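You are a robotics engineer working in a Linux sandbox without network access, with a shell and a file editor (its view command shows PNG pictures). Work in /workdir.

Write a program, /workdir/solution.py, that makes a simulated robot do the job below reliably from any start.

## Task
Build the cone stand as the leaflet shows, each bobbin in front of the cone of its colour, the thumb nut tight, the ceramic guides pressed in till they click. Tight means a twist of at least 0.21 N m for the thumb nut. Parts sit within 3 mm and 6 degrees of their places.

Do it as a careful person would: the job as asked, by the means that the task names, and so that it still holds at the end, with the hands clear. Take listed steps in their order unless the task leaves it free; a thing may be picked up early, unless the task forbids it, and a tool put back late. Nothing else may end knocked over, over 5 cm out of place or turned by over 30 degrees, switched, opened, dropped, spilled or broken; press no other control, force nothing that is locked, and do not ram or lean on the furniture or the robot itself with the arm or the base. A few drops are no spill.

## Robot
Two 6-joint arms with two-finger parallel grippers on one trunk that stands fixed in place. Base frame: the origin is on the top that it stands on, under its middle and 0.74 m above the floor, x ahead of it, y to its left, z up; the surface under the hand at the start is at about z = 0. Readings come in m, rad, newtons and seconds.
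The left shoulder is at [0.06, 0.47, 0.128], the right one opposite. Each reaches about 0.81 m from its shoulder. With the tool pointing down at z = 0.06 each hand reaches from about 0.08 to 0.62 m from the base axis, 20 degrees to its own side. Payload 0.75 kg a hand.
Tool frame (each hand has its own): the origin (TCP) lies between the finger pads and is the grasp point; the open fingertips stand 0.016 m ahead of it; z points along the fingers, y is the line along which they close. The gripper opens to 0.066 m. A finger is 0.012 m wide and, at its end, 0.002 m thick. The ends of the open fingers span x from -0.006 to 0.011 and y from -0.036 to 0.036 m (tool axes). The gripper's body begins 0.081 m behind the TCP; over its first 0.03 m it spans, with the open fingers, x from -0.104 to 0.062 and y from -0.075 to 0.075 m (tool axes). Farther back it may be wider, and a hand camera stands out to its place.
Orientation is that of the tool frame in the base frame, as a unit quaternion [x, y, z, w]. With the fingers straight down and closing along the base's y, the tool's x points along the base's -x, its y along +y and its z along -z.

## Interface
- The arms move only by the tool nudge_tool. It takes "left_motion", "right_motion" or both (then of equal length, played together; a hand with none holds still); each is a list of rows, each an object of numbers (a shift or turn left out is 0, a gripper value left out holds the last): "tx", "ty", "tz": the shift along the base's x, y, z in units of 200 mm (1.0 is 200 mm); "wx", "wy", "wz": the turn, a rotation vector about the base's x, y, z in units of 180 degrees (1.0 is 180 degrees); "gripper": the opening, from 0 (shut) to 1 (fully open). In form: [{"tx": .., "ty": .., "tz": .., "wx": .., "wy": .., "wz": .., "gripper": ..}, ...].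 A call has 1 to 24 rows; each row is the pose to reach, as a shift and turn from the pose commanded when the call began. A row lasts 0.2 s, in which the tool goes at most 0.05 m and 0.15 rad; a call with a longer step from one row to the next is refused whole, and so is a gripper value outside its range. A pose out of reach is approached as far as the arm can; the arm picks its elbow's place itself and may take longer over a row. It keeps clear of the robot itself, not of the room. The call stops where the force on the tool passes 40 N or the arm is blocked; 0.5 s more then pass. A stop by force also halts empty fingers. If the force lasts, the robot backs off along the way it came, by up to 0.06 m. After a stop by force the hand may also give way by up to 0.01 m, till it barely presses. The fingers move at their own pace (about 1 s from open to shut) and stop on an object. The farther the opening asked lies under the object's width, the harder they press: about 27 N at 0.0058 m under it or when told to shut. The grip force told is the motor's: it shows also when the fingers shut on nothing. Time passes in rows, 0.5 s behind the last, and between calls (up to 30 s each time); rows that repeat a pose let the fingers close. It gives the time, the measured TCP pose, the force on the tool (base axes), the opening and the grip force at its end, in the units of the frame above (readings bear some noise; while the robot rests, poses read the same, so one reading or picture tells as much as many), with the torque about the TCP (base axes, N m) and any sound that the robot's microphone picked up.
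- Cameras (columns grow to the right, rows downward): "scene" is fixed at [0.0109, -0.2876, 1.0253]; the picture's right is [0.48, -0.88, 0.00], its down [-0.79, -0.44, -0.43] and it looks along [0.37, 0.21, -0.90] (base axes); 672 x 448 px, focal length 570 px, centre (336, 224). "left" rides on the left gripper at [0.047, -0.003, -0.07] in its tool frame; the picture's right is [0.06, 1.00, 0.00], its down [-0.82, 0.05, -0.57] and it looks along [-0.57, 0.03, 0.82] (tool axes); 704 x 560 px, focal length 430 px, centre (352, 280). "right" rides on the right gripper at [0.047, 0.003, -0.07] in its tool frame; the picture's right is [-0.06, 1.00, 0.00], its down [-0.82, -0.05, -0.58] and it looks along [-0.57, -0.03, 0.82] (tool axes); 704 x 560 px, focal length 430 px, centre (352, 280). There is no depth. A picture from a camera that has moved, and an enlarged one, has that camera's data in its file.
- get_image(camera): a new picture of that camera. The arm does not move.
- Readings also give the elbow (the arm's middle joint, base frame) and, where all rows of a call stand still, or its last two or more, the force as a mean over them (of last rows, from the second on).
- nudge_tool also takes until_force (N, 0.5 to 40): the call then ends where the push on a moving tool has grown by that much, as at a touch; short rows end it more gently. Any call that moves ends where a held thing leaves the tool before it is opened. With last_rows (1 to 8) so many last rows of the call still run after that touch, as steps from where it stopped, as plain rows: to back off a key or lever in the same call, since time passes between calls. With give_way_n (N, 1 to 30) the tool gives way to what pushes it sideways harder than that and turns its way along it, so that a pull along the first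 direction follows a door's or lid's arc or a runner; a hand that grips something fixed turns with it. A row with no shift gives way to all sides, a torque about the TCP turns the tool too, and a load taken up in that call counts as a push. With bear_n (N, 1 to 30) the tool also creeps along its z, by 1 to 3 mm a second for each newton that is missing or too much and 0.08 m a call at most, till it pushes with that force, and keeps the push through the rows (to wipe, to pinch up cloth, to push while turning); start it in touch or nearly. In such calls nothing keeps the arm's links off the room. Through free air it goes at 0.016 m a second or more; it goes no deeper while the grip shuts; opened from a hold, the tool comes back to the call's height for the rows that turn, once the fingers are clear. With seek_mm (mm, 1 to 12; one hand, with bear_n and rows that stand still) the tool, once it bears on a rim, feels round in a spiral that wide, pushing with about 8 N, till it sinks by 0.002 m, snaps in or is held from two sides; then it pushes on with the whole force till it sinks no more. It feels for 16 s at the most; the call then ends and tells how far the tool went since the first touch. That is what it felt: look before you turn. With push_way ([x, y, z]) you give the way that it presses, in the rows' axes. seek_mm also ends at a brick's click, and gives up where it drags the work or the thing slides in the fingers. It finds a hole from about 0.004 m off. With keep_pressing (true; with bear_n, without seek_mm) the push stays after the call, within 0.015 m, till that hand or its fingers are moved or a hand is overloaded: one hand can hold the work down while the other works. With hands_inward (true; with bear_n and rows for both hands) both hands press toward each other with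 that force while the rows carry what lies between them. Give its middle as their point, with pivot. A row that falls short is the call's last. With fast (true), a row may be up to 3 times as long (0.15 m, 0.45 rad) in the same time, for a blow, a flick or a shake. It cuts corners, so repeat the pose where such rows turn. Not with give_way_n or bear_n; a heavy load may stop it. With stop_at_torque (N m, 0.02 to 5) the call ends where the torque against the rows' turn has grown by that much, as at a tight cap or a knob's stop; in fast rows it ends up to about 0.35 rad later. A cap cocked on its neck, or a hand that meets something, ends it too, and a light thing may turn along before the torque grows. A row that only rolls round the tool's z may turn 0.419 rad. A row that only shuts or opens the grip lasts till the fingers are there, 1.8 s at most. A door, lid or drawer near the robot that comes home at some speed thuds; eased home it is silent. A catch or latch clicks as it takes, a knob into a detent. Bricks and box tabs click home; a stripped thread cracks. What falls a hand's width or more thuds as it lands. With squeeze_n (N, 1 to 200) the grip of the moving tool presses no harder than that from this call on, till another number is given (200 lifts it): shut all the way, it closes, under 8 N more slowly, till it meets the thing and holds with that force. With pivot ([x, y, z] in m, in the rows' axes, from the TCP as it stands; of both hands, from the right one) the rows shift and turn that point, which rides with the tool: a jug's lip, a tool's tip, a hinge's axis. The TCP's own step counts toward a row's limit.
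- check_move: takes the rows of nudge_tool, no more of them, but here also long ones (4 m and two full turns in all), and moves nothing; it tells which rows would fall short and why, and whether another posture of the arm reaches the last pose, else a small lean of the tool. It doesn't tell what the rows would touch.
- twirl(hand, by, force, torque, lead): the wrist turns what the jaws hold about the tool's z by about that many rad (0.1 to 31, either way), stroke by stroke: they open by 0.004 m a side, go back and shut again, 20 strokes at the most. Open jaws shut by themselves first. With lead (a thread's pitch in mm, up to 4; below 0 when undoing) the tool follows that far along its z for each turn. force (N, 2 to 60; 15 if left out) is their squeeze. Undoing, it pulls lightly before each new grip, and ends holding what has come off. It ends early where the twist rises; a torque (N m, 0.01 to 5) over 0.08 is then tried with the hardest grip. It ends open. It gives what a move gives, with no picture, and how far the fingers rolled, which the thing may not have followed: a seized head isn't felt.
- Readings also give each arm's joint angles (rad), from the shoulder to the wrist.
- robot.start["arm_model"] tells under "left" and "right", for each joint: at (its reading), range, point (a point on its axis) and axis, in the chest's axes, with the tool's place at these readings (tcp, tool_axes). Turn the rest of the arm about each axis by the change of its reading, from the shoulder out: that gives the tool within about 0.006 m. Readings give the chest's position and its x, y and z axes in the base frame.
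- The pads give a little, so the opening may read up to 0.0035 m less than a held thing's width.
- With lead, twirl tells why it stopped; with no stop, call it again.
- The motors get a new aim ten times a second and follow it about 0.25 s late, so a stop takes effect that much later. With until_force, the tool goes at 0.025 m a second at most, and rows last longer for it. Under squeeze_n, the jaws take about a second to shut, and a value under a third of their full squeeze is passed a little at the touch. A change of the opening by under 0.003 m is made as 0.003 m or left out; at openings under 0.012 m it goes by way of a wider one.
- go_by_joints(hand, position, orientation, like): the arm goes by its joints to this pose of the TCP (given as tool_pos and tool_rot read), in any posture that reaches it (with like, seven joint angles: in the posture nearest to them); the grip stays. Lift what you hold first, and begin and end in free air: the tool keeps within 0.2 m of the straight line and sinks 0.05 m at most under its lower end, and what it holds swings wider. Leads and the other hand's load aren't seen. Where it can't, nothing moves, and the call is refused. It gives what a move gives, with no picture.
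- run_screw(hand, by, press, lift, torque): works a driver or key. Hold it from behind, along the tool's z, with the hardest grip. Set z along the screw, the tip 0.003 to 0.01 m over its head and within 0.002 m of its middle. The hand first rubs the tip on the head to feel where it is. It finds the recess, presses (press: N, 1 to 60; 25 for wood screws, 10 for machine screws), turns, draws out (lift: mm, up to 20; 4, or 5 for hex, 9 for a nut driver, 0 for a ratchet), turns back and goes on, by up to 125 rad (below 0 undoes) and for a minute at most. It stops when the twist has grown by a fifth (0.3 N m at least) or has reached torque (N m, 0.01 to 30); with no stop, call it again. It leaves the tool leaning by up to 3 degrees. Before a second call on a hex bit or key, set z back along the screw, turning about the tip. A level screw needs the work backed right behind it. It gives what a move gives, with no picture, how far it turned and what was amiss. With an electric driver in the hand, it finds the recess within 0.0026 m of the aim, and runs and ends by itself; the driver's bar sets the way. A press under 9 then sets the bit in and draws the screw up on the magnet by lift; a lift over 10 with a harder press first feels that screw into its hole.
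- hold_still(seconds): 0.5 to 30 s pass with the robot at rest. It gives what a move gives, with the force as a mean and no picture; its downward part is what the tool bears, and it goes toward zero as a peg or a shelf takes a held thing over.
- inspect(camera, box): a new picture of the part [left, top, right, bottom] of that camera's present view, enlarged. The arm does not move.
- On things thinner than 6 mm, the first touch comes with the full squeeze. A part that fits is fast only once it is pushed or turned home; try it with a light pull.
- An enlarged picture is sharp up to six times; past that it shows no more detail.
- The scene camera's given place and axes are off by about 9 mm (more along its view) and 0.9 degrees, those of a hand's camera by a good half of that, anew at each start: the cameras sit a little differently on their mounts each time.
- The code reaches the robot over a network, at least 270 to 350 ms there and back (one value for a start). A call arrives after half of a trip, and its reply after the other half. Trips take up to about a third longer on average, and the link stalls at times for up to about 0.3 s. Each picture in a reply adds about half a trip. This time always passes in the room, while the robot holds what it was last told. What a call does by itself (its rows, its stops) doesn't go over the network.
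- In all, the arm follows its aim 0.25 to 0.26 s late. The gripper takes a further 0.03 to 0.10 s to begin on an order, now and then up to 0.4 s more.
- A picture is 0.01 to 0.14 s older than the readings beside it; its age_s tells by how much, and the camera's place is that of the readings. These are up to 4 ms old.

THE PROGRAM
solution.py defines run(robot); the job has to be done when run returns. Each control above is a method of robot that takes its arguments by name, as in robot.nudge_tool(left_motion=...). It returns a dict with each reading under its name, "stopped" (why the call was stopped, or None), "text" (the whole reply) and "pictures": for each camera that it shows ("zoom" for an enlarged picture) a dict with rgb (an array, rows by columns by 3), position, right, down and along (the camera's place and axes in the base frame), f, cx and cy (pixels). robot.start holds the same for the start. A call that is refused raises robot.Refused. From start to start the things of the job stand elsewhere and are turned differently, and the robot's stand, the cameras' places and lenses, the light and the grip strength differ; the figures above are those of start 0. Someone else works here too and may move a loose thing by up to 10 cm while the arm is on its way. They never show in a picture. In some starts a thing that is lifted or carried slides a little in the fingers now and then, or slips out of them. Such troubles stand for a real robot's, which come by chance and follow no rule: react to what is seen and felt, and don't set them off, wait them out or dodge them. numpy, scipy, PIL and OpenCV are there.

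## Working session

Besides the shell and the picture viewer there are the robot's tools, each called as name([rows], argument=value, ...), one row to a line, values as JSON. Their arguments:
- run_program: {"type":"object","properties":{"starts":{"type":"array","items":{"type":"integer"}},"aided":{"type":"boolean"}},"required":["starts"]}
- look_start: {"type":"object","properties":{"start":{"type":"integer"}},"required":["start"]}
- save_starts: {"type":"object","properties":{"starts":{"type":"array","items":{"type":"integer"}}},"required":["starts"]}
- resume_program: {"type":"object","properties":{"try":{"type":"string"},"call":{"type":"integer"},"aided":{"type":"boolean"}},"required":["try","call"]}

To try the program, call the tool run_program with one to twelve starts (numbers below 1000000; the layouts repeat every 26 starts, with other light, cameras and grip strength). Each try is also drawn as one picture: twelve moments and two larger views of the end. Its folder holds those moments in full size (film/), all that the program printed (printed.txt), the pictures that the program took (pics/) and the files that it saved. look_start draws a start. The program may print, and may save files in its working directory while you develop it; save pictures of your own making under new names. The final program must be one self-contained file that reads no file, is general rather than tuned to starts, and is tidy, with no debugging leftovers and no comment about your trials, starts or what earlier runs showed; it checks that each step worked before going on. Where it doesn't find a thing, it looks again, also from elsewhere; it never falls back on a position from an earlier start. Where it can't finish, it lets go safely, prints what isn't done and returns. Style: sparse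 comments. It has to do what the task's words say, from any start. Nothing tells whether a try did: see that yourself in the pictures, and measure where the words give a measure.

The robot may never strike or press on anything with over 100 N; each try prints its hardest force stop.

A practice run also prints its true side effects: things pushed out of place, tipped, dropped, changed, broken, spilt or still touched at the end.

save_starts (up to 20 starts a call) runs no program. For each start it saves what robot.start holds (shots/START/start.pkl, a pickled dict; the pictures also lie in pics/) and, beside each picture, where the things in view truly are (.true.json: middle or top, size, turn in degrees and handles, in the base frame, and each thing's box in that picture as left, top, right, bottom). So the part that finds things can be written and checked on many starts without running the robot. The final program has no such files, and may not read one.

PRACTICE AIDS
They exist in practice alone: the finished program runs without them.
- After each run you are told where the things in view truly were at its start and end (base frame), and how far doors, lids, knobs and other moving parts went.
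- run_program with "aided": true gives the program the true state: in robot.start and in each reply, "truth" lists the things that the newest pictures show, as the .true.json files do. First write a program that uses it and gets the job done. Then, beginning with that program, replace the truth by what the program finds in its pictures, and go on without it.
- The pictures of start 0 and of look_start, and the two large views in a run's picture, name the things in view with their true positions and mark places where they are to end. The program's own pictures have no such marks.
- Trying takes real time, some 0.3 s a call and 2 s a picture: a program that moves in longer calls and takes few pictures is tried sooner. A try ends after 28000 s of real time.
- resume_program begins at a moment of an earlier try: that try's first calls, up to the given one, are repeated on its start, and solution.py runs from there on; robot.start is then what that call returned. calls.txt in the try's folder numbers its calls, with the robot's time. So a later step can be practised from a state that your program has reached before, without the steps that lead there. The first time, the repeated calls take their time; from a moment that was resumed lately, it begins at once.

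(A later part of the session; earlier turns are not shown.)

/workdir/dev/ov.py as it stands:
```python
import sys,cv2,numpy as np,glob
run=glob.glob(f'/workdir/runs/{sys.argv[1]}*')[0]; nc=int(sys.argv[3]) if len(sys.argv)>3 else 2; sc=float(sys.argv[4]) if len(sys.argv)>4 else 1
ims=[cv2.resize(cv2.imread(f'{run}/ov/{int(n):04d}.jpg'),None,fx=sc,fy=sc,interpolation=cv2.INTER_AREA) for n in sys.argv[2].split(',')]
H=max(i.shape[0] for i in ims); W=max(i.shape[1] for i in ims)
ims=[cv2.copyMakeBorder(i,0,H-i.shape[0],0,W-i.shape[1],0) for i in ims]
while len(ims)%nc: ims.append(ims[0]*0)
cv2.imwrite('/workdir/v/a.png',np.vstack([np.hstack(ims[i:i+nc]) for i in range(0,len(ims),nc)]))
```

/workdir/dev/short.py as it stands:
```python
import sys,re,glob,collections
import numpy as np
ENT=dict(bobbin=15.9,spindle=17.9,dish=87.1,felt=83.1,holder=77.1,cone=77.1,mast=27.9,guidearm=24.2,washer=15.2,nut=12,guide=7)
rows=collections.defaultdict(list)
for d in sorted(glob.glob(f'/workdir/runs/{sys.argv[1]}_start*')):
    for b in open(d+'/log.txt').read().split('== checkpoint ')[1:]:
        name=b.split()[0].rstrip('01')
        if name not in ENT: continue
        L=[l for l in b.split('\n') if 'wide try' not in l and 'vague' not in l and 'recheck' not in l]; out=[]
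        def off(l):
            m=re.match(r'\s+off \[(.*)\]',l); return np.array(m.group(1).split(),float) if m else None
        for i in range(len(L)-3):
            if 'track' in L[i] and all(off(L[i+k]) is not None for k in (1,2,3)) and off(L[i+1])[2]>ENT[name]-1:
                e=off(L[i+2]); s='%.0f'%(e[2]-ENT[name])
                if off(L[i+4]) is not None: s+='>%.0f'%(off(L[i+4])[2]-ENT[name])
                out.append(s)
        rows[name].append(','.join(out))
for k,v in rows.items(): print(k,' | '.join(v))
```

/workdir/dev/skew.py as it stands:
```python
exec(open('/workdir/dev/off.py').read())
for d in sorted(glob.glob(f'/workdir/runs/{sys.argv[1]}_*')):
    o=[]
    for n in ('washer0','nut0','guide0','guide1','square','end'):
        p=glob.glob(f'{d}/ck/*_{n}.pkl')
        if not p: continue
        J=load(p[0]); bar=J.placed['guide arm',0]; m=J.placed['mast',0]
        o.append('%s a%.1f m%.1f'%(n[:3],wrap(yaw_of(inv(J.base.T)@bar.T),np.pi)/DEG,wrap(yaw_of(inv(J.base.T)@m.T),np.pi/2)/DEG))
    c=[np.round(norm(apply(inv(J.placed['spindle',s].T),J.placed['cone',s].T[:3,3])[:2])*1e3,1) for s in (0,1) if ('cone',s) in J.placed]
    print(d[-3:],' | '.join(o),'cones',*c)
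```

run_program(starts=[286,287,289,290,295,296,299,300,303,304,307,309])

```text
start 286: the program ran to its end; ended at 1231 s after 613 calls; force stops 0; side effects: none; picture: runs/055_start286/film.png
truly, at the start (base frame, m): cone stand base middle [0.331, -0.147, 0.021], turned 31.0 degrees; square mast middle [0.448, -0.493, 0.121], turned -92.0 degrees; spindle middle [0.331, 0.044, 0.062], turned 81.0 degrees; cone dish middle [0.358, 0.217, 0.015], turned 81.0 degrees; felt pad middle [0.261, 0.127, 0.02], turned 81.0 degrees; cone holder middle [0.26, 0.252, 0.027], turned 110.0 degrees; brown thread cone middle [0.428, 0.115, 0.05], turned 81.0 degrees; large brown bobbin middle [0.391, -0.52, 0.015], turned 176.0 degrees; spindle middle [0.411, 0.031, 0.062], turned 81.0 degrees; cone dish middle [0.344, 0.128, 0.015], turned 81.0 degrees; felt pad middle [0.25, 0.05, 0.02], turned 81.0 degrees; cone holder middle [0.275, 0.192, 0.027], turned 81.0 degrees; blue thread cone middle [0.442, 0.204, 0.05], turned 81.0 degrees; large blue bobbin middle [0.375, -0.45, 0.015], turned 88.0 degrees; guide arm middle [0.301, -0.418, 0.022], turned -92.0 degrees; thick washer middle [0.446, -0.418, 0.019], turned 88.0 degrees
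truly, at the end (base frame, m): cone stand base middle [0.229, -0.075, 0.021], turned 1.0 degrees; square mast middle [0.229, -0.066, 0.126], turned 0.0 degrees; cone dish middle [0.297, -0.064, 0.037], turned 101.0 degrees; felt pad middle [0.297, -0.064, 0.039], turned 14.0 degrees; cone holder middle [0.297, -0.065, 0.06], turned 152.0 degrees; brown thread cone middle [0.16, -0.066, 0.083], turned 17.0 degrees; large brown bobbin middle [0.204, -0.121, 0.02], turned -138.0 degrees; spindle middle [0.297, -0.064, 0.067], turned 61.0 degrees; cone dish middle [0.16, -0.067, 0.037], turned 15.0 degrees; felt pad middle [0.16, -0.067, 0.039], turned 27.0 degrees; cone holder middle [0.16, -0.066, 0.06], turned 0.0 degrees; blue thread cone middle [0.298, -0.065, 0.083], turned -4.0 degrees; large blue bobbin middle [0.256, -0.12, 0.02], turned 137.0 degrees; guide arm middle [0.229, -0.065, 0.218], turned -178.0 degrees; thick washer middle [0.229, -0.065, 0.225], turned 61.0 degrees; thumb nut middle [0.229, -0.066, 0.236], turned 53.0 degrees
[531] twist 0.33
[599] skew 2.5
[608] skew 0.9
[610] skew 1.0
[612] skew 0.9
[613] The cone stand is built.

start 287: the program ran to its end; ended at 1306 s after 689 calls; force stops 0; side effects: none; picture: runs/055_start287/film.png
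truly, at the start (base frame, m): cone stand base middle [0.346, -0.155, 0.021], turned -151.0 degrees; square mast middle [0.457, -0.477, 0.121], turned -85.0 degrees; spindle middle [0.353, 0.057, 0.062], turned 87.0 degrees; cone dish middle [0.361, 0.232, 0.015], turned 87.0 degrees; felt pad middle [0.274, 0.133, 0.02], turned 87.0 degrees; cone holder middle [0.284, 0.255, 0.027], turned 87.0 degrees; brown thread cone middle [0.442, 0.138, 0.05], turned 87.0 degrees; large brown bobbin middle [0.383, -0.498, 0.015], turned 95.0 degrees; spindle middle [0.433, 0.053, 0.062], turned 87.0 degrees; cone dish middle [0.357, 0.142, 0.015], turned 87.0 degrees; felt pad middle [0.271, 0.055, 0.02], turned 87.0 degrees; cone holder middle [0.417, 0.199, 0.027], turned 3.0 degrees; blue thread cone middle [0.466, 0.261, 0.05], turned -20.0 degrees; large blue bobbin middle [0.379, -0.444, 0.015], turned 95.0 degrees; guide arm middle [0.302, -0.42, 0.022], turned -85.0 degrees; thick washer middle [0.446, -0.403, 0.019], turned 95.0 degrees
truly, at the end (base frame, m): cone stand base middle [0.228, -0.059, 0.021], turned 177.0 degrees; square mast middle [0.227, -0.069, 0.126], turned -4.0 degrees; cone dish middle [0.16, -0.066, 0.037], turned 2.0 degrees; felt pad middle [0.16, -0.066, 0.039], turned 19.0 degrees; brown thread cone middle [0.296, -0.073, 0.083], turned 16.0 degrees; large brown bobbin middle [0.256, -0.016, 0.02], turned -169.0 degrees; spindle middle [0.16, -0.066, 0.067], turned 59.0 degrees; cone dish middle [0.296, -0.072, 0.037], turned -19.0 degrees; felt pad middle [0.296, -0.072, 0.039], turned 127.0 degrees; cone holder middle [0.296, -0.072, 0.06], turned -105.0 degrees; blue thread cone middle [0.161, -0.066, 0.083], turned -73.0 degrees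; guide arm middle [0.228, -0.07, 0.218], turned -2.0 degrees; thumb nut middle [0.227, -0.069, 0.236], turned 100.0 degrees; ceramic thread guide middle [0.16, -0.067, 0.224], turned 145.0 degrees; ceramic thread guide middle [0.296, -0.072, 0.224], turned 135.0 degrees; flannel middle [0.296, 0.395, 0.021], its own corners [[0.317, 0.384, 0.001], [0.221, 0.417, 0.001], [0.352, 0.322, 0.029], [0.426, 0.338, 0.005]], 25% lying open
[455] >> nudge_tool stopped in row 5 (right hand): the held thing left the tool; the commanded  None
[455] the guide arm slipped in the fingers; trying again
[608] twist 0.35
[675] skew 1.4
[686] skew 0.3
[688] skew 0.3
[689] The cone stand is built.

start 289: the program ran to its end; ended at 1319 s after 696 calls; force stops 0; side effects: none; picture: runs/055_start289/film.png
truly, at the start (base frame, m): cone stand base middle [0.403, -0.111, 0.021], turned -95.0 degrees; square mast middle [0.445, -0.459, 0.121], turned -90.0 degrees; spindle middle [0.342, 0.103, 0.062], turned 91.0 degrees; cone dish middle [0.338, 0.278, 0.015], turned 91.0 degrees; felt pad middle [0.258, 0.173, 0.02], turned 91.0 degrees; cone holder middle [0.231, 0.306, 0.027], turned -141.0 degrees; brown thread cone middle [0.425, 0.19, 0.05], turned 91.0 degrees; large brown bobbin middle [0.37, -0.474, 0.015], turned 90.0 degrees; spindle middle [0.422, 0.105, 0.062], turned 91.0 degrees; cone dish middle [0.34, 0.188, 0.015], turned 91.0 degrees; felt pad middle [0.26, 0.095, 0.02], turned 91.0 degrees; cone holder middle [0.278, 0.245, 0.027], turned 64.0 degrees; blue thread cone middle [0.423, 0.28, 0.05], turned 91.0 degrees; large blue bobbin middle [0.37, -0.419, 0.015], turned 90.0 degrees; guide arm middle [0.295, -0.389, 0.022], turned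 -90.0 degrees; thick washer middle [0.44, -0.384, 0.019], turned 90.0 degrees
truly, at the end (base frame, m): cone stand base middle [0.19, -0.07, 0.021], turned -138.0 degrees; square mast middle [0.197, -0.078, 0.126], turned -50.0 degrees; cone dish middle [0.146, -0.123, 0.037], turned 62.0 degrees; cone holder middle [0.146, -0.123, 0.06], turned -136.0 degrees; brown thread cone middle [0.247, -0.033, 0.083], turned 63.0 degrees; large brown bobbin middle [0.179, -0.019, 0.02], turned -157.0 degrees; spindle middle [0.146, -0.124, 0.067], turned 46.0 degrees; cone dish middle [0.247, -0.033, 0.037], turned 70.0 degrees; cone holder middle [0.247, -0.032, 0.06], turned 40.0 degrees; blue thread cone middle [0.146, -0.124, 0.083], turned -26.0 degrees; large blue bobbin middle [0.141, -0.054, 0.02], turned 156.0 degrees; guide arm middle [0.197, -0.078, 0.218], turned -138.0 degrees; thick washer middle [0.197, -0.078, 0.225], turned 76.0 degrees; thumb nut middle [0.197, -0.078, 0.236], turned -97.0 degrees; ceramic thread guide middle [0.146, -0.123, 0.224], turned 102.0 degrees; ceramic thread guide middle [0.247, -0.032, 0.224], turned 73.0 degrees
[604] twist 0.38
[683] skew 2.3
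[691] skew 0.2
[693] skew 0.2
[695] skew 0.2
[696] The cone stand is built.

start 290: the program ran to its end; ended at 1198 s after 592 calls; force stops 0; side effects: none; picture: runs/055_start290/film.png
truly, at the start (base frame, m): cone stand base middle [0.37, -0.153, 0.021], turned 44.0 degrees; square mast middle [0.444, -0.499, 0.121], turned -93.0 degrees; spindle middle [0.355, 0.04, 0.062], turned 90.0 degrees; cone dish middle [0.355, 0.215, 0.015], turned 90.0 degrees; felt pad middle [0.273, 0.112, 0.02], turned 90.0 degrees; cone holder middle [0.277, 0.235, 0.027], turned 90.0 degrees; brown thread cone middle [0.454, 0.091, 0.05], turned -65.0 degrees; large brown bobbin middle [0.368, -0.51, 0.015], turned 87.0 degrees; spindle middle [0.435, 0.04, 0.062], turned 90.0 degrees; cone dish middle [0.355, 0.125, 0.015], turned 90.0 degrees; felt pad middle [0.273, 0.034, 0.02], turned 90.0 degrees; cone holder middle [0.277, 0.178, 0.027], turned 90.0 degrees; blue thread cone middle [0.44, 0.215, 0.05], turned 90.0 degrees; large blue bobbin middle [0.371, -0.455, 0.015], turned 87.0 degrees; guide arm middle [0.298, -0.421, 0.022], turned -93.0 degrees; thick washer middle [0.443, -0.424, 0.019], turned 87.0 degrees
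truly, at the end (base frame, m): cone stand base middle [0.226, -0.101, 0.021], turned 16.0 degrees; square mast middle [0.224, -0.092, 0.126], turned 17.0 degrees; spindle middle [0.158, -0.11, 0.067], turned 67.0 degrees; cone dish middle [0.289, -0.074, 0.037], turned 82.0 degrees; brown thread cone middle [0.159, -0.111, 0.083], turned -132.0 degrees; large brown bobbin middle [0.213, -0.151, 0.02], turned -178.0 degrees; spindle middle [0.289, -0.073, 0.067], turned 76.0 degrees; cone dish middle [0.158, -0.11, 0.037], turned -5.0 degrees; blue thread cone middle [0.29, -0.076, 0.083], turned 4.0 degrees; large blue bobbin middle [0.263, -0.138, 0.02], turned 134.0 degrees; guide arm middle [0.223, -0.092, 0.218], turned -164.0 degrees; thick washer middle [0.223, -0.092, 0.225], turned 104.0 degrees; thumb nut middle [0.224, -0.092, 0.236], turned 87.0 degrees; ceramic thread guide middle [0.289, -0.074, 0.224], turned 119.0 degrees; ceramic thread guide middle [0.158, -0.11, 0.224], turned 151.0 degrees; flannel middle [0.296, 0.395, 0.021], its own corners [[0.317, 0.385, 0.001], [0.221, 0.417, 0.001], [0.352, 0.322, 0.029], [0.426, 0.338, 0.005]], 25% lying open
[520] twist 0.32
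[578] skew -1.6
[587] skew -0.0
[589] skew -0.0
[591] skew -0.0
[592] The cone stand is built.

start 295: the program ran to its end; ended at 1280 s after 622 calls; force stops 0; side effects: none; picture: runs/055_start295/film.png
truly, at the start (base frame, m): cone stand base middle [0.342, -0.068, 0.021], turned -92.0 degrees; square mast middle [0.435, -0.4, 0.121], turned -90.0 degrees; spindle middle [0.335, 0.144, 0.062], turned 75.0 degrees; cone dish middle [0.391, 0.345, 0.015], turned 173.0 degrees; felt pad middle [0.274, 0.234, 0.02], turned 75.0 degrees; cone holder middle [0.31, 0.352, 0.027], turned 75.0 degrees; brown thread cone middle [0.439, 0.204, 0.05], turned 75.0 degrees; large brown bobbin middle [0.36, -0.415, 0.015], turned 90.0 degrees; spindle middle [0.412, 0.123, 0.062], turned 75.0 degrees; cone dish middle [0.357, 0.226, 0.015], turned 75.0 degrees; felt pad middle [0.254, 0.159, 0.02], turned 75.0 degrees; cone holder middle [0.295, 0.297, 0.027], turned 75.0 degrees; blue thread cone middle [0.462, 0.291, 0.05], turned 75.0 degrees; large blue bobbin middle [0.374, -0.354, 0.015], turned 128.0 degrees; guide arm middle [0.285, -0.33, 0.022], turned -90.0 degrees; thick washer middle [0.43, -0.325, 0.019], turned 90.0 degrees
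truly, at the end (base frame, m): cone stand base middle [0.231, -0.06, 0.021], turned -164.0 degrees; square mast middle [0.234, -0.069, 0.126], turned 16.0 degrees; cone dish middle [0.169, -0.088, 0.037], turned -179.0 degrees; felt pad middle [0.168, -0.088, 0.039], turned -17.0 degrees; brown thread cone middle [0.299, -0.051, 0.083], turned 14.0 degrees; large brown bobbin middle [0.244, -0.01, 0.02], turned 173.0 degrees; spindle middle [0.169, -0.088, 0.067], turned 46.0 degrees; cone dish middle [0.299, -0.05, 0.037], turned -12.0 degrees; blue thread cone middle [0.17, -0.088, 0.083], turned -27.0 degrees; large blue bobbin middle [0.194, -0.024, 0.02], turned -172.0 degrees; guide arm middle [0.234, -0.069, 0.218], turned -163.0 degrees; thumb nut middle [0.234, -0.069, 0.236], turned 88.0 degrees; ceramic thread guide middle [0.169, -0.089, 0.224], turned 125.0 degrees; ceramic thread guide middle [0.299, -0.05, 0.224], turned -170.0 degrees; flannel middle [0.296, 0.495, 0.021], its own corners [[0.317, 0.485, 0.001], [0.221, 0.517, 0.001], [0.352, 0.422, 0.029], [0.426, 0.438, 0.005]], 25% lying open; mast parts board middle [0.352, -0.332, 0.02], turned -90.0 degrees
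[406] the mast does not show where it should be; trying again
[556] twist 0.34
[619] skew 0.8
[621] skew 0.8
[622] The cone stand is built.

start 296: the program ran to its end; ended at 1297 s after 662 calls; force stops 0; side effects: none; picture: runs/055_start296/film.png
truly, at the start (base frame, m): cone stand base middle [0.321, -0.152, 0.021], turned -99.0 degrees; square mast middle [0.449, -0.509, 0.121], turned -91.0 degrees; spindle middle [0.355, 0.04, 0.062], turned 90.0 degrees; cone dish middle [0.355, 0.215, 0.015], turned 90.0 degrees; felt pad middle [0.273, 0.112, 0.02], turned 90.0 degrees; cone holder middle [0.277, 0.235, 0.027], turned 90.0 degrees; brown thread cone middle [0.44, 0.125, 0.05], turned 90.0 degrees; large brown bobbin middle [0.373, -0.522, 0.015], turned 89.0 degrees; spindle middle [0.435, 0.04, 0.062], turned 90.0 degrees; cone dish middle [0.355, 0.125, 0.015], turned 90.0 degrees; felt pad middle [0.273, 0.034, 0.02], turned 90.0 degrees; cone holder middle [0.277, 0.178, 0.027], turned 90.0 degrees; blue thread cone middle [0.44, 0.215, 0.05], turned 90.0 degrees; large blue bobbin middle [0.387, -0.457, 0.015], turned 24.0 degrees; guide arm middle [0.3, -0.436, 0.022], turned -91.0 degrees; thick washer middle [0.445, -0.434, 0.019], turned 89.0 degrees
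truly, at the end (base frame, m): cone stand base middle [0.168, -0.063, 0.021], turned -80.0 degrees; square mast middle [0.178, -0.061, 0.126], turned 11.0 degrees; cone dish middle [0.19, -0.128, 0.037], turned -29.0 degrees; brown thread cone middle [0.165, 0.006, 0.083], turned 31.0 degrees; large brown bobbin middle [0.12, -0.045, 0.02], turned 140.0 degrees; spindle middle [0.191, -0.128, 0.067], turned 67.0 degrees; cone dish middle [0.166, 0.006, 0.037], turned 59.0 degrees; blue thread cone middle [0.19, -0.128, 0.083], turned 93.0 degrees; large blue bobbin middle [0.129, -0.096, 0.02], turned 95.0 degrees; guide arm middle [0.178, -0.061, 0.218], turned -78.0 degrees; thumb nut middle [0.178, -0.061, 0.236], turned 45.0 degrees; ceramic thread guide middle [0.192, -0.128, 0.224], turned 136.0 degrees; ceramic thread guide middle [0.164, 0.006, 0.224], turned -132.0 degrees; flannel middle [0.296, 0.395, 0.021], its own corners [[0.317, 0.385, 0.001], [0.221, 0.417, 0.001], [0.352, 0.322, 0.029], [0.426, 0.338, 0.005]], 25% lying open; mast parts board middle [0.364, -0.438, 0.02], turned -91.0 degrees; spindle parts board middle [0.353, 0.131, 0.016], turned -90.0 degrees
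[293] the holder sits 3 mm off its place; trying again
[588] twist 0.32
[657] skew 1.3
[659] skew 1.2
[661] skew 1.2
[662] The cone stand is built.

start 299: the program ran to its end; ended at 1404 s after 692 calls; force stops 0; side effects: none; picture: runs/055_start299/film.png
truly, at the start (base frame, m): cone stand base middle [0.37, -0.066, 0.021], turned -178.0 degrees; square mast middle [0.436, -0.397, 0.121], turned -93.0 degrees; spindle middle [0.355, 0.14, 0.062], turned 90.0 degrees; cone dish middle [0.355, 0.315, 0.015], turned 90.0 degrees; felt pad middle [0.273, 0.212, 0.02], turned 90.0 degrees; cone holder middle [0.246, 0.354, 0.027], turned -126.0 degrees; brown thread cone middle [0.44, 0.225, 0.05], turned 90.0 degrees; large brown bobbin middle [0.361, -0.408, 0.015], turned 87.0 degrees; spindle middle [0.435, 0.14, 0.062], turned 90.0 degrees; cone dish middle [0.355, 0.225, 0.015], turned 90.0 degrees; felt pad middle [0.273, 0.134, 0.02], turned 90.0 degrees; cone holder middle [0.277, 0.278, 0.027], turned 90.0 degrees; blue thread cone middle [0.44, 0.315, 0.05], turned 90.0 degrees; large blue bobbin middle [0.363, -0.353, 0.015], turned 87.0 degrees; guide arm middle [0.29, -0.32, 0.022], turned -93.0 degrees; thick washer middle [0.435, -0.322, 0.019], turned 87.0 degrees
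truly, at the end (base frame, m): cone stand base middle [0.228, -0.056, 0.021], turned -172.0 degrees; square mast middle [0.23, -0.066, 0.126], turned 8.0 degrees; cone dish middle [0.163, -0.076, 0.037], turned 86.0 degrees; cone holder middle [0.163, -0.076, 0.06], turned 126.0 degrees; brown thread cone middle [0.297, -0.057, 0.083], turned 2.0 degrees; spindle middle [0.162, -0.075, 0.067], turned 39.0 degrees; cone dish middle [0.297, -0.056, 0.037], turned 4.0 degrees; felt pad middle [0.297, -0.057, 0.039], turned 144.0 degrees; cone holder middle [0.298, -0.057, 0.06], turned 5.0 degrees; blue thread cone middle [0.162, -0.076, 0.083], turned -5.0 degrees; guide arm middle [0.23, -0.066, 0.218], turned -172.0 degrees; thick washer middle [0.23, -0.066, 0.225], turned 67.0 degrees; thumb nut middle [0.23, -0.066, 0.236], turned 62.0 degrees; ceramic thread guide middle [0.162, -0.075, 0.224], turned 131.0 degrees; ceramic thread guide middle [0.297, -0.057, 0.224], turned 104.0 degrees; flannel middle [0.296, 0.495, 0.021], its own corners [[0.317, 0.485, 0.001], [0.221, 0.517, 0.001], [0.352, 0.422, 0.029], [0.426, 0.438, 0.005]], 25% lying open
[610] twist 0.34
[687] skew -0.2
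[689] skew -0.2
[691] skew -0.2
[692] The cone stand is built.

start 300: the program ran to its end; ended at 1332 s after 664 calls; force stops 0; side effects: none; picture: runs/055_start300/film.png
truly, at the start (base frame, m): cone stand base middle [0.31, -0.004, 0.021], turned 51.0 degrees; square mast middle [0.435, -0.35, 0.121], turned -90.0 degrees; spindle middle [0.345, 0.189, 0.062], turned 86.0 degrees; cone dish middle [0.356, 0.364, 0.015], turned 86.0 degrees; felt pad middle [0.267, 0.266, 0.02], turned 86.0 degrees; cone holder middle [0.272, 0.408, 0.027], turned 132.0 degrees; brown thread cone middle [0.435, 0.269, 0.05], turned 86.0 degrees; large brown bobbin middle [0.36, -0.365, 0.015], turned 90.0 degrees; spindle middle [0.425, 0.184, 0.062], turned 86.0 degrees; cone dish middle [0.35, 0.274, 0.015], turned 86.0 degrees; felt pad middle [0.262, 0.189, 0.02], turned 86.0 degrees; cone holder middle [0.276, 0.332, 0.027], turned 86.0 degrees; blue thread cone middle [0.441, 0.359, 0.05], turned 86.0 degrees; large blue bobbin middle [0.36, -0.31, 0.015], turned 90.0 degrees; guide arm middle [0.285, -0.28, 0.022], turned -90.0 degrees; thick washer middle [0.43, -0.275, 0.019], turned 90.0 degrees
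truly, at the end (base frame, m): cone stand base middle [0.212, -0.074, 0.021], turned 25.0 degrees; square mast middle [0.207, -0.064, 0.126], turned 26.0 degrees; cone dish middle [0.269, -0.036, 0.037], turned -31.0 degrees; cone holder middle [0.27, -0.036, 0.06], turned 152.0 degrees; brown thread cone middle [0.146, -0.094, 0.083], turned -56.0 degrees; large brown bobbin middle [0.207, -0.125, 0.02], turned -175.0 degrees; spindle middle [0.269, -0.036, 0.067], turned 51.0 degrees; cone dish middle [0.146, -0.094, 0.037], turned -21.0 degrees; felt pad middle [0.146, -0.094, 0.039], turned 100.0 degrees; blue thread cone middle [0.27, -0.037, 0.083], turned -6.0 degrees; large blue bobbin middle [0.254, -0.103, 0.02], turned 39.0 degrees; guide arm middle [0.207, -0.065, 0.218], turned -155.0 degrees; thick washer middle [0.207, -0.065, 0.225], turned 113.0 degrees; thumb nut middle [0.207, -0.064, 0.236], turned 75.0 degrees; ceramic thread guide middle [0.269, -0.036, 0.224], turned 53.0 degrees; ceramic thread guide middle [0.146, -0.093, 0.224], turned 130.0 degrees
[311] >> nudge_tool stopped in row 5 (left hand): the held thing left the tool; the commanded p None
[311] the cone slipped in the fingers; trying again
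[590] twist 0.34
[648] skew -1.4
[657] skew -0.3
[659] skew -0.3
[661] skew -0.3
[663] skew -0.3
[664] The cone stand is built.

start 303: the program ran to its end; ended at 1518 s after 749 calls; force stops 0; side effects: none; picture: runs/055_start303/film.png
truly, at the start (base frame, m): cone stand base middle [0.313, -0.063, 0.021], turned -54.0 degrees; square mast middle [0.435, -0.4, 0.121], turned -90.0 degrees; spindle middle [0.355, 0.14, 0.062], turned 90.0 degrees; cone dish middle [0.355, 0.315, 0.015], turned 90.0 degrees; felt pad middle [0.273, 0.212, 0.02], turned 90.0 degrees; cone holder middle [0.277, 0.335, 0.027], turned 90.0 degrees; brown thread cone middle [0.44, 0.225, 0.05], turned 90.0 degrees; large brown bobbin middle [0.36, -0.415, 0.015], turned 90.0 degrees; spindle middle [0.435, 0.14, 0.062], turned 90.0 degrees; cone dish middle [0.355, 0.225, 0.015], turned 90.0 degrees; felt pad middle [0.273, 0.134, 0.02], turned 90.0 degrees; cone holder middle [0.296, 0.284, 0.027], turned 109.0 degrees; blue thread cone middle [0.44, 0.315, 0.05], turned 90.0 degrees; large blue bobbin middle [0.36, -0.36, 0.015], turned 90.0 degrees; guide arm middle [0.285, -0.33, 0.022], turned -90.0 degrees; thick washer middle [0.43, -0.325, 0.019], turned 90.0 degrees
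truly, at the end (base frame, m): cone stand base middle [0.207, -0.064, 0.021], turned -55.0 degrees; square mast middle [0.215, -0.058, 0.126], turned -55.0 degrees; cone dish middle [0.254, -0.114, 0.037], turned 102.0 degrees; felt pad middle [0.254, -0.114, 0.039], turned 2.0 degrees; brown thread cone middle [0.176, -0.003, 0.083], turned 97.0 degrees; large brown bobbin middle [0.155, -0.069, 0.02], turned -174.0 degrees; spindle middle [0.254, -0.114, 0.067], turned 34.0 degrees; cone dish middle [0.176, -0.003, 0.037], turned 45.0 degrees; felt pad middle [0.176, -0.003, 0.039], turned 68.0 degrees; blue thread cone middle [0.254, -0.114, 0.083], turned -30.0 degrees; large blue bobbin middle [0.185, -0.111, 0.02], turned 44.0 degrees; guide arm middle [0.215, -0.058, 0.218], turned -55.0 degrees; thick washer middle [0.215, -0.059, 0.225], turned 142.0 degrees; thumb nut middle [0.215, -0.058, 0.236], turned 89.0 degrees; ceramic thread guide middle [0.254, -0.114, 0.224], turned -40.0 degrees; ceramic thread guide middle [0.176, -0.003, 0.224], turned 66.0 degrees
[240] the felt does not show where it should be; trying again
[244] the felt does not show where it should be; trying again
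[248] the felt cannot be set down as it is held; trying again
[250] the felt cannot be set down as it is held; trying again
[309] >> nudge_tool stopped in row 14 (left hand): the held thing left the tool; the commanded  None
[309] the felt slipped in the fingers; trying again
[676] twist 0.32
[746] skew -0.4
[748] skew -0.4
[749] The cone stand is built.

start 304: the program ran to its end; ended at 1269 s after 659 calls; force stops 0; side effects: none; picture: runs/055_start304/film.png
truly, at the start (base frame, m): cone stand base middle [0.363, -0.111, 0.021], turned 180.0 degrees; square mast middle [0.436, -0.391, 0.121], turned -79.0 degrees; spindle middle [0.316, 0.131, 0.062], turned 74.0 degrees; cone dish middle [0.363, 0.299, 0.015], turned 74.0 degrees; felt pad middle [0.256, 0.222, 0.02], turned 74.0 degrees; cone holder middle [0.294, 0.339, 0.027], turned 74.0 degrees; brown thread cone middle [0.421, 0.189, 0.05], turned 74.0 degrees; large brown bobbin middle [0.365, -0.42, 0.015], turned 101.0 degrees; spindle middle [0.393, 0.109, 0.062], turned 74.0 degrees; cone dish middle [0.339, 0.212, 0.015], turned 74.0 degrees; felt pad middle [0.235, 0.147, 0.02], turned 74.0 degrees; cone holder middle [0.278, 0.285, 0.027], turned 74.0 degrees; blue thread cone middle [0.445, 0.276, 0.05], turned 74.0 degrees; large blue bobbin middle [0.355, -0.366, 0.015], turned 101.0 degrees; guide arm middle [0.275, -0.351, 0.022], turned -79.0 degrees; thick washer middle [0.416, -0.318, 0.019], turned 101.0 degrees
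truly, at the end (base frame, m): cone stand base middle [0.228, -0.058, 0.021], turned -165.0 degrees; square mast middle [0.231, -0.067, 0.126], turned 13.0 degrees; cone dish middle [0.165, -0.085, 0.037], turned 96.0 degrees; brown thread cone middle [0.297, -0.051, 0.083], turned -5.0 degrees; large brown bobbin middle [0.242, -0.007, 0.02], turned 96.0 degrees; spindle middle [0.165, -0.085, 0.067], turned 49.0 degrees; cone dish middle [0.297, -0.05, 0.037], turned -3.0 degrees; felt pad middle [0.297, -0.05, 0.039], turned 132.0 degrees; blue thread cone middle [0.165, -0.086, 0.083], turned 59.0 degrees; large blue bobbin middle [0.191, -0.02, 0.02], turned 155.0 degrees; guide arm middle [0.23, -0.067, 0.218], turned -165.0 degrees; thumb nut middle [0.231, -0.067, 0.236], turned 101.0 degrees; ceramic thread guide middle [0.165, -0.085, 0.224], turned 137.0 degrees; ceramic thread guide middle [0.296, -0.049, 0.224], turned -160.0 degrees; flannel middle [0.296, 0.495, 0.021], its own corners [[0.317, 0.484, 0.001], [0.221, 0.517, 0.001], [0.352, 0.422, 0.029], [0.426, 0.438, 0.005]], 25% lying open; mast parts board middle [0.341, -0.338, 0.02], turned -79.0 degrees
[578] twist 0.34
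[645] skew 2.2
[656] skew 0.4
[658] skew 0.4
[659] The cone stand is built.

start 307: the program ran to its end; ended at 1212 s after 508 calls; force stops 0; side effects: none; picture: runs/055_start307/film.png
truly, at the start (base frame, m): cone stand base middle [0.33, -0.055, 0.021], turned 112.0 degrees; square mast middle [0.44, -0.412, 0.121], turned -89.0 degrees; spindle middle [0.355, 0.14, 0.062], turned 90.0 degrees; cone dish middle [0.355, 0.315, 0.015], turned 90.0 degrees; felt pad middle [0.273, 0.212, 0.02], turned 90.0 degrees; cone holder middle [0.277, 0.335, 0.027], turned 90.0 degrees; brown thread cone middle [0.44, 0.225, 0.05], turned 90.0 degrees; spindle middle [0.435, 0.14, 0.062], turned 90.0 degrees; cone dish middle [0.355, 0.225, 0.015], turned 90.0 degrees; felt pad middle [0.273, 0.134, 0.02], turned 90.0 degrees; cone holder middle [0.277, 0.278, 0.027], turned 90.0 degrees; blue thread cone middle [0.431, 0.354, 0.05], turned -158.0 degrees; large blue bobbin middle [0.377, -0.36, 0.015], turned 114.0 degrees; guide arm middle [0.288, -0.345, 0.022], turned -89.0 degrees; thick washer middle [0.433, -0.337, 0.019], turned 91.0 degrees; ceramic thread guide middle [0.362, -0.264, 0.019], turned 91.0 degrees
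truly, at the end (base frame, m): cone stand base middle [0.217, -0.058, 0.021], turned 110.0 degrees; square mast middle [0.208, -0.061, 0.126], turned 20.0 degrees; cone dish middle [0.184, 0.002, 0.037], turned 58.0 degrees; brown thread cone middle [0.23, -0.127, 0.083], turned -15.0 degrees; large brown bobbin middle [0.269, -0.067, 0.02], turned -103.0 degrees; spindle middle [0.184, 0.002, 0.067], turned 50.0 degrees; cone dish middle [0.231, -0.126, 0.037], turned -10.0 degrees; felt pad middle [0.231, -0.126, 0.039], turned 122.0 degrees; blue thread cone middle [0.184, 0.001, 0.083], turned 172.0 degrees; large blue bobbin middle [0.25, -0.018, 0.02], turned -179.0 degrees; guide arm middle [0.208, -0.061, 0.219], turned -68.0 degrees; thick washer middle [0.492, -0.267, 0.002], turned -9.0 degrees; thumb nut middle [0.431, -0.267, 0.018], turned 91.0 degrees; ceramic thread guide middle [0.361, -0.264, 0.019], turned 91.0 degrees; ceramic thread guide middle [0.362, -0.319, 0.019], turned 91.0 degrees; flannel middle [0.296, 0.495, 0.021], its own corners [[0.317, 0.484, 0.001], [0.221, 0.517, 0.001], [0.352, 0.422, 0.029], [0.426, 0.438, 0.005]], 25% lying open
[160] the spindle sits 3 mm off its place; trying again
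[455] >> nudge_tool stopped in row 15 (right hand): the held thing left the tool; the commanded thud
[455] the washer slipped in the fingers; trying again
[473] no hand can get at the washer; trying again
[477] no hand can get at the washer; trying again
[481] no hand can get at the washer; trying again
[485] no hand can get at the washer; trying again
[489] no hand can get at the washer; trying again
[493] no hand can get at the washer; trying again
[497] no hand can get at the washer; trying again
[501] no hand can get at the washer; trying again
[505] no hand can get at the washer; trying again
[507] Stopped: the washer could not be fitted
[508] Not done: washer 1 is not fitted; nut 1 is not fitted; guide 1 is not fitted; guide 2 is not fitted

start 309: the program ran to its end; ended at 1276 s after 608 calls; force stops 0; side effects: none; picture: runs/055_start309/film.png
truly, at the start (base frame, m): cone stand base middle [0.314, -0.057, 0.021], turned -46.0 degrees; square mast middle [0.435, -0.4, 0.121], turned -90.0 degrees; spindle middle [0.355, 0.14, 0.062], turned 90.0 degrees; cone dish middle [0.355, 0.315, 0.015], turned 90.0 degrees; felt pad middle [0.273, 0.212, 0.02], turned 90.0 degrees; cone holder middle [0.277, 0.335, 0.027], turned 90.0 degrees; brown thread cone middle [0.44, 0.225, 0.05], turned 90.0 degrees; large brown bobbin middle [0.36, -0.415, 0.015], turned 90.0 degrees; spindle middle [0.435, 0.14, 0.062], turned 90.0 degrees; cone dish middle [0.355, 0.225, 0.015], turned 90.0 degrees; felt pad middle [0.273, 0.134, 0.02], turned 90.0 degrees; cone holder middle [0.258, 0.275, 0.027], turned -38.0 degrees; blue thread cone middle [0.44, 0.315, 0.05], turned 90.0 degrees; large blue bobbin middle [0.36, -0.36, 0.015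], turned 90.0 degrees; guide arm middle [0.285, -0.33, 0.022], turned -90.0 degrees; thick washer middle [0.43, -0.325, 0.019], turned 90.0 degrees
truly, at the end (base frame, m): cone stand base middle [0.234, -0.08, 0.021], turned -4.0 degrees; square mast middle [0.235, -0.07, 0.126], turned -2.0 degrees; cone dish middle [0.303, -0.074, 0.037], turned 80.0 degrees; felt pad middle [0.303, -0.074, 0.039], turned 140.0 degrees; brown thread cone middle [0.168, -0.067, 0.083], turned -1.0 degrees; large brown bobbin middle [0.206, -0.123, 0.02], turned -64.0 degrees; spindle middle [0.303, -0.074, 0.067], turned 90.0 degrees; cone dish middle [0.168, -0.065, 0.037], turned -2.0 degrees; blue thread cone middle [0.304, -0.075, 0.083], turned -1.0 degrees; large blue bobbin middle [0.257, -0.127, 0.02], turned 141.0 degrees; guide arm middle [0.235, -0.07, 0.218], turned 176.0 degrees; thick washer middle [0.235, -0.07, 0.225], turned 115.0 degrees; thumb nut middle [0.235, -0.07, 0.236], turned 94.0 degrees; ceramic thread guide middle [0.303, -0.075, 0.224], turned 40.0 degrees; ceramic thread guide middle [0.167, -0.065, 0.224], turned 144.0 degrees; flannel middle [0.296, 0.495, 0.021], its own corners [[0.317, 0.485, 0.001], [0.221, 0.517, 0.001], [0.352, 0.422, 0.029], [0.426, 0.438, 0.005]], 25% lying open
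[525] twist 0.34
[592] skew -1.9
[601] skew -0.6
[603] skew -0.6
[605] skew -0.6
[607] skew -0.6
[608] The cone stand is built.
```

```bash
cd /workdir; export OMP_NUM_THREADS=1; cp -r src src_055; python3 dev/skew.py 055; python3 dev/short.py 055 | cut -c1-400; awk '/checkpoint cone1/,/checkpoint mast0/' runs/055_start290/log.txt | uniq | cut -c1-150 | sed 's/  */ /g' | tail -25; grep final runs/055_start290/log.txt
```

```text
286 was a3.2 m0.0 | nut a3.2 m-0.0 | gui a1.1 m-2.0 | gui a0.7 m-2.1 | squ a3.3 m-1.3 | end a0.9 m-1.9 cones 0.4 1.1
287 was a3.5 m0.3 | nut a3.6 m0.2 | gui a0.3 m-3.0 | gui a0.7 m-2.6 | squ a1.0 m-0.9 | end a0.3 m-1.4 cones 0.3 1.5
289 was a3.1 m-0.3 | nut a3.3 m-0.5 | gui a1.1 m-1.7 | gui a0.9 m-1.7 | squ a1.3 m-0.6 | end a0.2 m-2.3 cones 0.8 0.9
290 was a2.9 m-0.4 | nut a2.8 m-0.6 | gui a-2.7 m-3.6 | gui a-3.3 m-1.6 | squ a-1.1 m-0.9 | end a-0.0 m1.1 cones 1.3 1.8
295 was a3.2 m0.1 | nut a3.0 m-0.2 | gui a0.4 m-1.5 | gui a1.1 m-1.6 | squ a0.2 m-1.8 | end a0.8 m-1.7 cones 0.6 1.2
296 was a2.9 m0.2 | nut a2.9 m0.4 | gui a-0.2 m-1.7 | gui a-0.2 m-1.6 | squ a1.5 m0.0 | end a1.2 m0.0 cones 1.5 1.3
299 was a3.0 m-0.1 | nut a2.9 m-0.1 | gui a-0.5 m-2.6 | gui a0.3 m-3.0 | squ a-1.1 m-1.4 | end a-0.2 m-0.9 cones 0.2 0.5
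300 was a2.6 m-0.1 | nut a2.8 m-0.3 | gui a-0.4 m-1.8 | gui a-1.3 m-1.1 | squ a-0.6 m-0.9 | end a-0.3 m0.4 cones 0.5 1.1
303 was a2.9 m-0.2 | nut a2.4 m-0.1 | gui a-1.1 m-2.0 | gui a-1.8 m-2.2 | squ a0.1 m0.6 | end a-0.4 m0.4 cones 0.7 1.0
304 was a3.3 m0.2 | nut a3.4 m0.0 | gui a1.4 m-1.1 | gui a2.7 m0.8 | squ a2.2 m-0.8 | end a0.4 m-2.0 cones 1.4 1.1
307 was a2.6 m-0.3 cones 1.6 0.6
309 was a2.9 m-0.2 | nut a3.2 m-0.6 | gui a-2.6 m-3.9 | gui a-2.6 m-1.1 | squ a-1.6 m-0.9 | end a-0.6 m1.0 cones 1.4 0.8
bobbin -1>-1,-1>-1 | -5>-5 | -1>-1 | 0>0,-4>-4 | -7>-7 | -1>-1,-6>-6 | -6>-6 | -5>-5 | -1>-1 | -5>-5 | -2>-2 | -2>-2 | 0>0,-1>-1 | -2>-2 | -2>-2 | -2>-2 | -6>-6 | -2>-2 | -1>-1,-1>-1 | -2>-2 | -6>-6 | -5>-5 | -2>-2 | -2>-2
spindle -1>-1 | -5>-5 | -9>-9 | 0>0,-0>-0,0>0,-5>-5 | -2>-2 | -0>-0,-2>-2 | -1>-1,-1>-1 | -1>-1 | -2>-2 | -0>-0,-4>-4 | -1>-1 | -1>-1 | 0>0,-2>-2 | -6>-6 | -1>-1 | -4>-4 | -1>-1,-1>-1 | 0>0,-3>-3 | 1>-0,2>-0,-0>-0,-1>-1 | -4>-4 | -2>-2 | -1>-1,-3>-3 | -2>-2 | -11>-11
dish -7>-7 | -4>-4 | -7>-7 | -6>-6 | -7>-7 | -5>-5 | -8>-8 | -9>-9 | -5>-5 | -7>-7 | -6>-6 | -7>-7 | -5>-5 | -4>-4 | -6>-6 | -9>-9 | -7>-7 | -8>-8 | -10>-10 | -7>-7 | -8>-8 | -9>-9 | -4>-4 | -5>-5
felt -7>-7 | -8>-8 | -5>-5 | -7>-7 | -9>-9 | 1>1,-1>-1,0>0,-3>-3,0>0,-8>-8 | -4>-4 | -2>-2,-6>-6 | -6>-6 | -4>-4 | -3>-3 | -5>-5 | -5>-5 | -5>-5 | -5>-5 | -7>-7 | -3>-3,-1>-1,-3>-3,-8>-8,16,-6>-6 | -5>-5 | -5>-5 | -9>-9 | -5>-5 | -5>-5 | -5>-5 | -8>-8
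holder -4>-4 | -5>-5 | -8>-8 | -6>-6 | -1>-1,-2>-2 | -3>-3 | -3>-3 | -6>-6 | -6>-6 | -3>-3 | -5>-5,-6>-6 | -6>-6 |  | -8>-8 | -1>-1 | -1>-1,-6>-6 | -8>-8 | -4>-4,-3>-3 | -2>-2,-4>-4 | -7>-7 | -5>-5 | -3>-3 | -3>-3 | -9>-9
cone -7>-7 | -8>-8 | -7>-7 | -4>-4 | -5>-5 | -5>-5 | -5>-5 | -6>-6 | -7>-7 | -6>-6 | -7>-7 | -10>-10 | -5>-5 | -6>-6 | -3>-3 | -8>-8 | -8>-8 | -1>-1 | -6>-6 | -4>-4 | -9>-9 | -5>-5 | -3>-3 | -3>-3
mast -3>-3 | 1>1,0>0,-5>-5 | -8>-8 | -6>-6 | 0>0,-0>-0,0>0,1>1,-7>-7 | 1>1,-4>-4 | 1>1,1>1,0>0,1>1,1>1,1>1,0>0,-8>-8 | 0>0,-0>-0,1>1,0>0,1>1,0>0,-8>-8 | -6>-6 | 1>1,1>1,-6>-6 | 2>2,1>1,1>1,1>2,1>1,-7>-7 | -6>-6
guidearm -6>-6 | -7>-7 | -5>-5 | -5>-5 | -8>-8 | -8>-8 | -4>-4 | -6>-6,-7>-7 | -6>-6 | -6>-6 | -8>-8 | -6>-6
washer -9>-9 | -6>-6 | -5>-5 | -7>-7 | -7>-7 | -4>-4 | -7>-7 | -7>-7 | -7>-7 | -9>-9 |  | -8>-8
nut -5>-5 | -5>-5 | -6>-6 | -6>-6 | -6>-6 | -5>-5 | -4>-4 | -5>-5 | -5>-5 | -5>-5 | -5>-5
guide -6>-6 | 0>0,-5>-5 | -5>-5 | -4>-4 | -2>-2 | 0>0,-6>-6 | -6>-6 | -4>-4 | -3>-3 | 0>0,-5>-5 | -5>-5 | -6>-6 | -6>-6 | 1>1,-5>-5 | -5>-5 | -5>-5 | -2>-2 | -6>-6 | -6>-6 | -4>-4 | -5>-5 | -6>-6
 [331] track 0.92 z2.3 0.3s left91 cone91
 off [212.8 247.1 -39.8] tilt 1.5
plan cone left Seat tilt 30 take 15 at [437. 218. 50.] 0.6s
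 [333] track 0.92 z1.4 0.2s left81 cone92
 334 go miss [-0.8 0.1 0.1] [0. 0.2 0.1] F [-1. 2. 0.] 53.9
 [335] track 0.92 z0.4 0.1s left87 cone92
 336 go miss [-0.1 -0. 0.5] [0.1 0.1 0.2] F [ 1. -1. 1.] 53.9
 337 grip 38.1
 [340] track 0.85 z1.3 0.3s base81 righ79 bobb85 bobb80 mast66 cone91
 341 go miss [ 0.7 -0.8 -1.1] [-0.2 0.1 0. ] F [ 6. -12. 2.] 38.1
 [342] track 0.83 z1.1 0.3s base79 righ81 bobb87 bobb80 mast58 cone91
 off [ 0.3 -0.5 86.5] tilt 0.8
 off [ 0.1 0.1 71.4] tilt 0.9
 [347] track 0.85 z0.5 0.4s base82 righ84 bobb87 bobb85 mast70 cone90
 off [-0.6 -0.9 72. ] tilt 0.8
 348 go miss [-0.9 -0.2 0.9] [ 0.2 -0. 0. ] F [-1. -3. 1.] 38.1
 [349] track 0.80 z0.8 0.3s base81 righ87 bobb70 bobb73 mast78 guid57 dish88 felt56 cone88
 off [-1.1 -0.5 3.4] tilt 0.2
 350 go miss [ 0.3 0. -0.5] [ 0.1 -0.1 0. ] F [ 2. -3. -2.] 38.1
 [351] track 0.81 z0.7 0.4s base83 righ87 bobb73 bobb74 mast68 guid64 dish90 felt73 cone89
 off [-0.3 -0.7 4.1] tilt 0.1
 352 grip 45.8
 [354] track 0.83 z1.4 0.5s base80 righ93 bobb83 bobb77 mast71 wash56 nut78 guid73 guid72 spin73 cone95
 off [-0.1 -1.1 0.6] tilt 0.8
== checkpoint mast0 call 354 cpu 110 04:45:04
final base 0 [0. 0. 0.] tilt 0.0 yaw 0.0
final bobbin 0 [-26.1 -44.9  14.2] tilt 0.5 yaw 0.1
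final bobbin 1 [ 25.8 -45.3  14.2] tilt 0.3 yaw 0.0
final spindle 0 [-68.   10.1  14.5] tilt 0.2 yaw 0.2
final spindle 1 [68.2  9.9 14.2] tilt 1.0 yaw -1.9
final dish 0 [-68.2   9.7  32.2] tilt 0.1 yaw 0.2
final dish 1 [68.   9.4 32.1] tilt 0.1 yaw -1.2
final felt 0 [-67.9  10.5  36.9] tilt 0.2 yaw 0.3
final felt 1 [68.4  9.9 36.4] tilt 0.8 yaw -1.9
final holder 0 [-68.3  10.1  43.2] tilt 0.2 yaw 0.2
final holder 1 [67.3  9.5 42.3] tilt 0.5 yaw -2.0
final cone 0 [-67.8   8.8  42.4] tilt 0.1 yaw 0.1
final cone 1 [67.9  7.7 42.3] tilt 0.1 yaw -2.1
final mast 0 [-0.5  9.9 14.7] tilt 0.2 yaw 1.1
final guide arm 0 [ -0.    9.6 214.1] tilt 1.1 yaw -0.0
final washer 0 [ -0.1   9.5 223.2] tilt 0.2 yaw 1.1
final nut 0 [  0.1   9.7 226.8] tilt 0.4 yaw 0.8
final guide 0 [-68.1   9.6 216.2] tilt 0.9 yaw -0.0
final guide 1 [ 68.    9.4 216.3] tilt 0.8 yaw -0.0
```

```bash
cd /workdir; awk '/checkpoint washer0/,0' runs/055_start307/log.txt | uniq | cut -c1-170 | sed 's/  */ /g' | head -70; ls runs/055_start307/ck | tail -8
```

```text
== checkpoint washer0 call 443 cpu 187 04:54:52
 [446] track 0.82 z1.1 0.3s righ85 wash82 nut68 guid72 guid78
 off [-336.5 -118.2 -206.3] tilt 0.1
plan washer right Seat tilt 8 take 41 at [ 438. -339. 18.] 0.5s
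 [448] track 0.85 z1.2 0.2s righ88 wash82
 449 go miss [0.4 0.9 0.3] [ 0.2 -0.1 0.3] F [2. 2. 3.] 38.5
 [450] track 0.85 z1.3 0.2s righ88 wash82
 451 go miss [-0.6 0.5 -0. ] [0.2 0.1 0. ] F [2. 0. 2.] 38.5
 452 go miss [-0.5 -0.4 -0.2] [-0.1 0.1 0. ] F [-5. -1. -1.] 38.5
 453 grip 22.5
!! >> nudge_tool stopped in row 15 (right hand): the held thing left the tool; the commanded thud
!! the washer slipped in the fingers; trying again
 456 grip 0.0
 457 grip 32.1
 [460] track 0.83 z2.9 1.4s base69 left91 righ57 bobb67 mast83 guid84 spin49 dish83 dish71 felt58 cone89 cone68 MISS spindle 0.40
 [460] not found washer
 [462] track 0.81 z3.0 0.6s base67 left93 bobb80 bobb77 mast84 guid86 spin57 spin43 dish84 dish76 felt70 felt52 cone86 cone83
 [462] not found washer
 [465] track 0.80 z3.3 0.7s base72 left72 righ83 bobb68 bobb70 mast93 dish77 dish89 felt65 felt43 cone88 cone65
 [465] not found washer
 [468] track 0.81 z1.4 0.5s base74 left86 bobb61 mast71 dish88 felt65 cone79
 [468] not found washer
 [470] track 0.85 z1.9 1.3s base85 left89 righ77 bobb64 bobb75 mast88 dish87 dish82 felt49 cone87 cone84 MISS spindle 0.18
 [470] not found washer
 [472] track 0.82 z1.1 0.5s base73 righ87 nut75 guid77 dish82 felt54 cone69
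 [473] trials washer n1 0.3s [(np.float64(0.7), 0), (np.float64(0.6), 0)]
 [473] trials washer n6 0.9s [(np.float64(0.7), 1), (np.float64(0.33), 2), (np.float64(0.29), 93), (np.float64(0.18), 65)]
 [473] try_part washer at [ 480. -266. 20.] 3.4s
 [473] FOUND washer [ 497. -268. 2.] tilt 0 brass
 off [-290.2 -196.8 -223.1] tilt 0.1
!! no hand can get at the washer; trying again
 474 grip 65.9
 [477] track 0.87 z1.2 0.3s righ91 wash88 nut71
 off [-290.4 -197.5 -223.8] tilt 0.1
!! no hand can get at the washer; trying again
 478 grip 65.9
 [481] track 0.82 z1.0 0.2s righ88 wash86 nut72
 off [-290.4 -197.5 -223.9] tilt 0.1
!! no hand can get at the washer; trying again
 482 grip 65.9
 [485] track 0.85 z1.5 0.3s righ87 wash87 nut68
 off [-290.4 -197.5 -223.8] tilt 0.1
!! no hand can get at the washer; trying again
 486 grip 65.9
 [489] track 0.84 z1.3 0.2s righ93 wash86 nut66
 off [-290.4 -197.5 -223.9] tilt 0.2
!! no hand can get at the washer; trying again
 490 grip 65.9
 [493] track 0.86 z0.7 0.3s righ91 wash87 nut68
 off [-290.4 -197.5 -223.9] tilt 0.2
!! no hand can get at the washer; trying again
 494 grip 65.9
 [497] track 0.84 z1.1 0.3s righ88 wash88 nut76
 off [-290.4 -197.5 -223.9] tilt 0.2
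!! no hand can get at the washer; trying again
 498 grip 65.9
 [501] track 0.85 z1.3 0.3s righ94 wash86 nut74
 off [-290.4 -197.5 -223.9] tilt 0.2
!! no hand can get at the washer; trying again
 502 grip 65.9
 [505] track 0.84 z1.6 0.2s righ82 wash89 nut75 guid85
 off [-290.4 -197.5 -224. ] tilt 0.2
!! no hand can get at the washer; trying again
 506 grip 65.9
!! Stopped: the washer could not be fitted
!! Not done: washer 1 is not fitted; nut 1 is not fitted; guide 1 is not fitted; guide 2 is not fitted
0415_guidearm0.pkl
0443_washer0.pkl
0460_hunt7.pk
0462_hunt7.pk
0465_hunt7.pk
0468_hunt7.pk
0470_hunt7.pk
0472_hunt7.pk
```

```bash
cd /workdir; export OMP_NUM_THREADS=1; python3 dev/ov.py 055_start307 472,473,477,505 2 0.8; cp v/a.png v/b.png; python3 dev/ov.py 055_start290 349,351,354,589 2 0.8; cat dev/off.py
```

```text
exec(open('/workdir/dev/vis.py').read())
import types
def load(path):
    m=types.ModuleType('sol'); m.__dict__.update(globals())
    class Rec:
        def __setstate__(s,d): s.__dict__.update(d)
    m.Rec=Rec; sys.modules['sol']=m
    job=pickle.load(open(path,'rb'))
    for t in job.things: t.shape=SHAPES[t.kind]
    return job
def picture(path):
    p=json.load(open(path[:-4]+'.json')); p['rgb']=cv2.imread(path)[:,:,::-1].copy(); return p
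def pic_of(run,call):
    calls=[int(l.split()[0]) for l in open(f'/workdir/runs/{run}/calls.txt') if 'get_image' in l or 'inspect' in l]
    pics=sorted(glob.glob(f'/workdir/runs/{run}/pics/*.png'),key=lambda p:int(p.split('/')[-1].split('_')[0]))[3:]
    return pics[calls.index(call)]
def hunt_state(path):
    m=types.ModuleType('sol'); m.__dict__.update(globals())
    class Rec:
        def __setstate__(s,d): s.__dict__.update(d)
    m.Rec=Rec; sys.modules['sol']=m
    J,i,centre,radius,T,name,rgb,f,c=pickle.load(open(path,'rb'))
    for t in J.things: t.shape=SHAPES[t.kind]
    A=getattr(J,name); v=A.hide_fingers(View({'rgb':rgb,'f':f,'cx':c[0]+.5,'cy':c[1]+.5},A.camera))
    return J,A,J.things[i],centre,radius,v
def pic_of(run,call):
    calls=[int(l.split()[0]) for l in open(f'/workdir/runs/{run}/calls.txt') if 'get_image' in l or 'inspect' in l]
    pics=sorted(glob.glob(f'/workdir/runs/{run}/pics/*.png'),key=lambda p:int(p.split('/')[-1].split('_')[0]))
    return pics[calls.index(call)-len(calls)]
```

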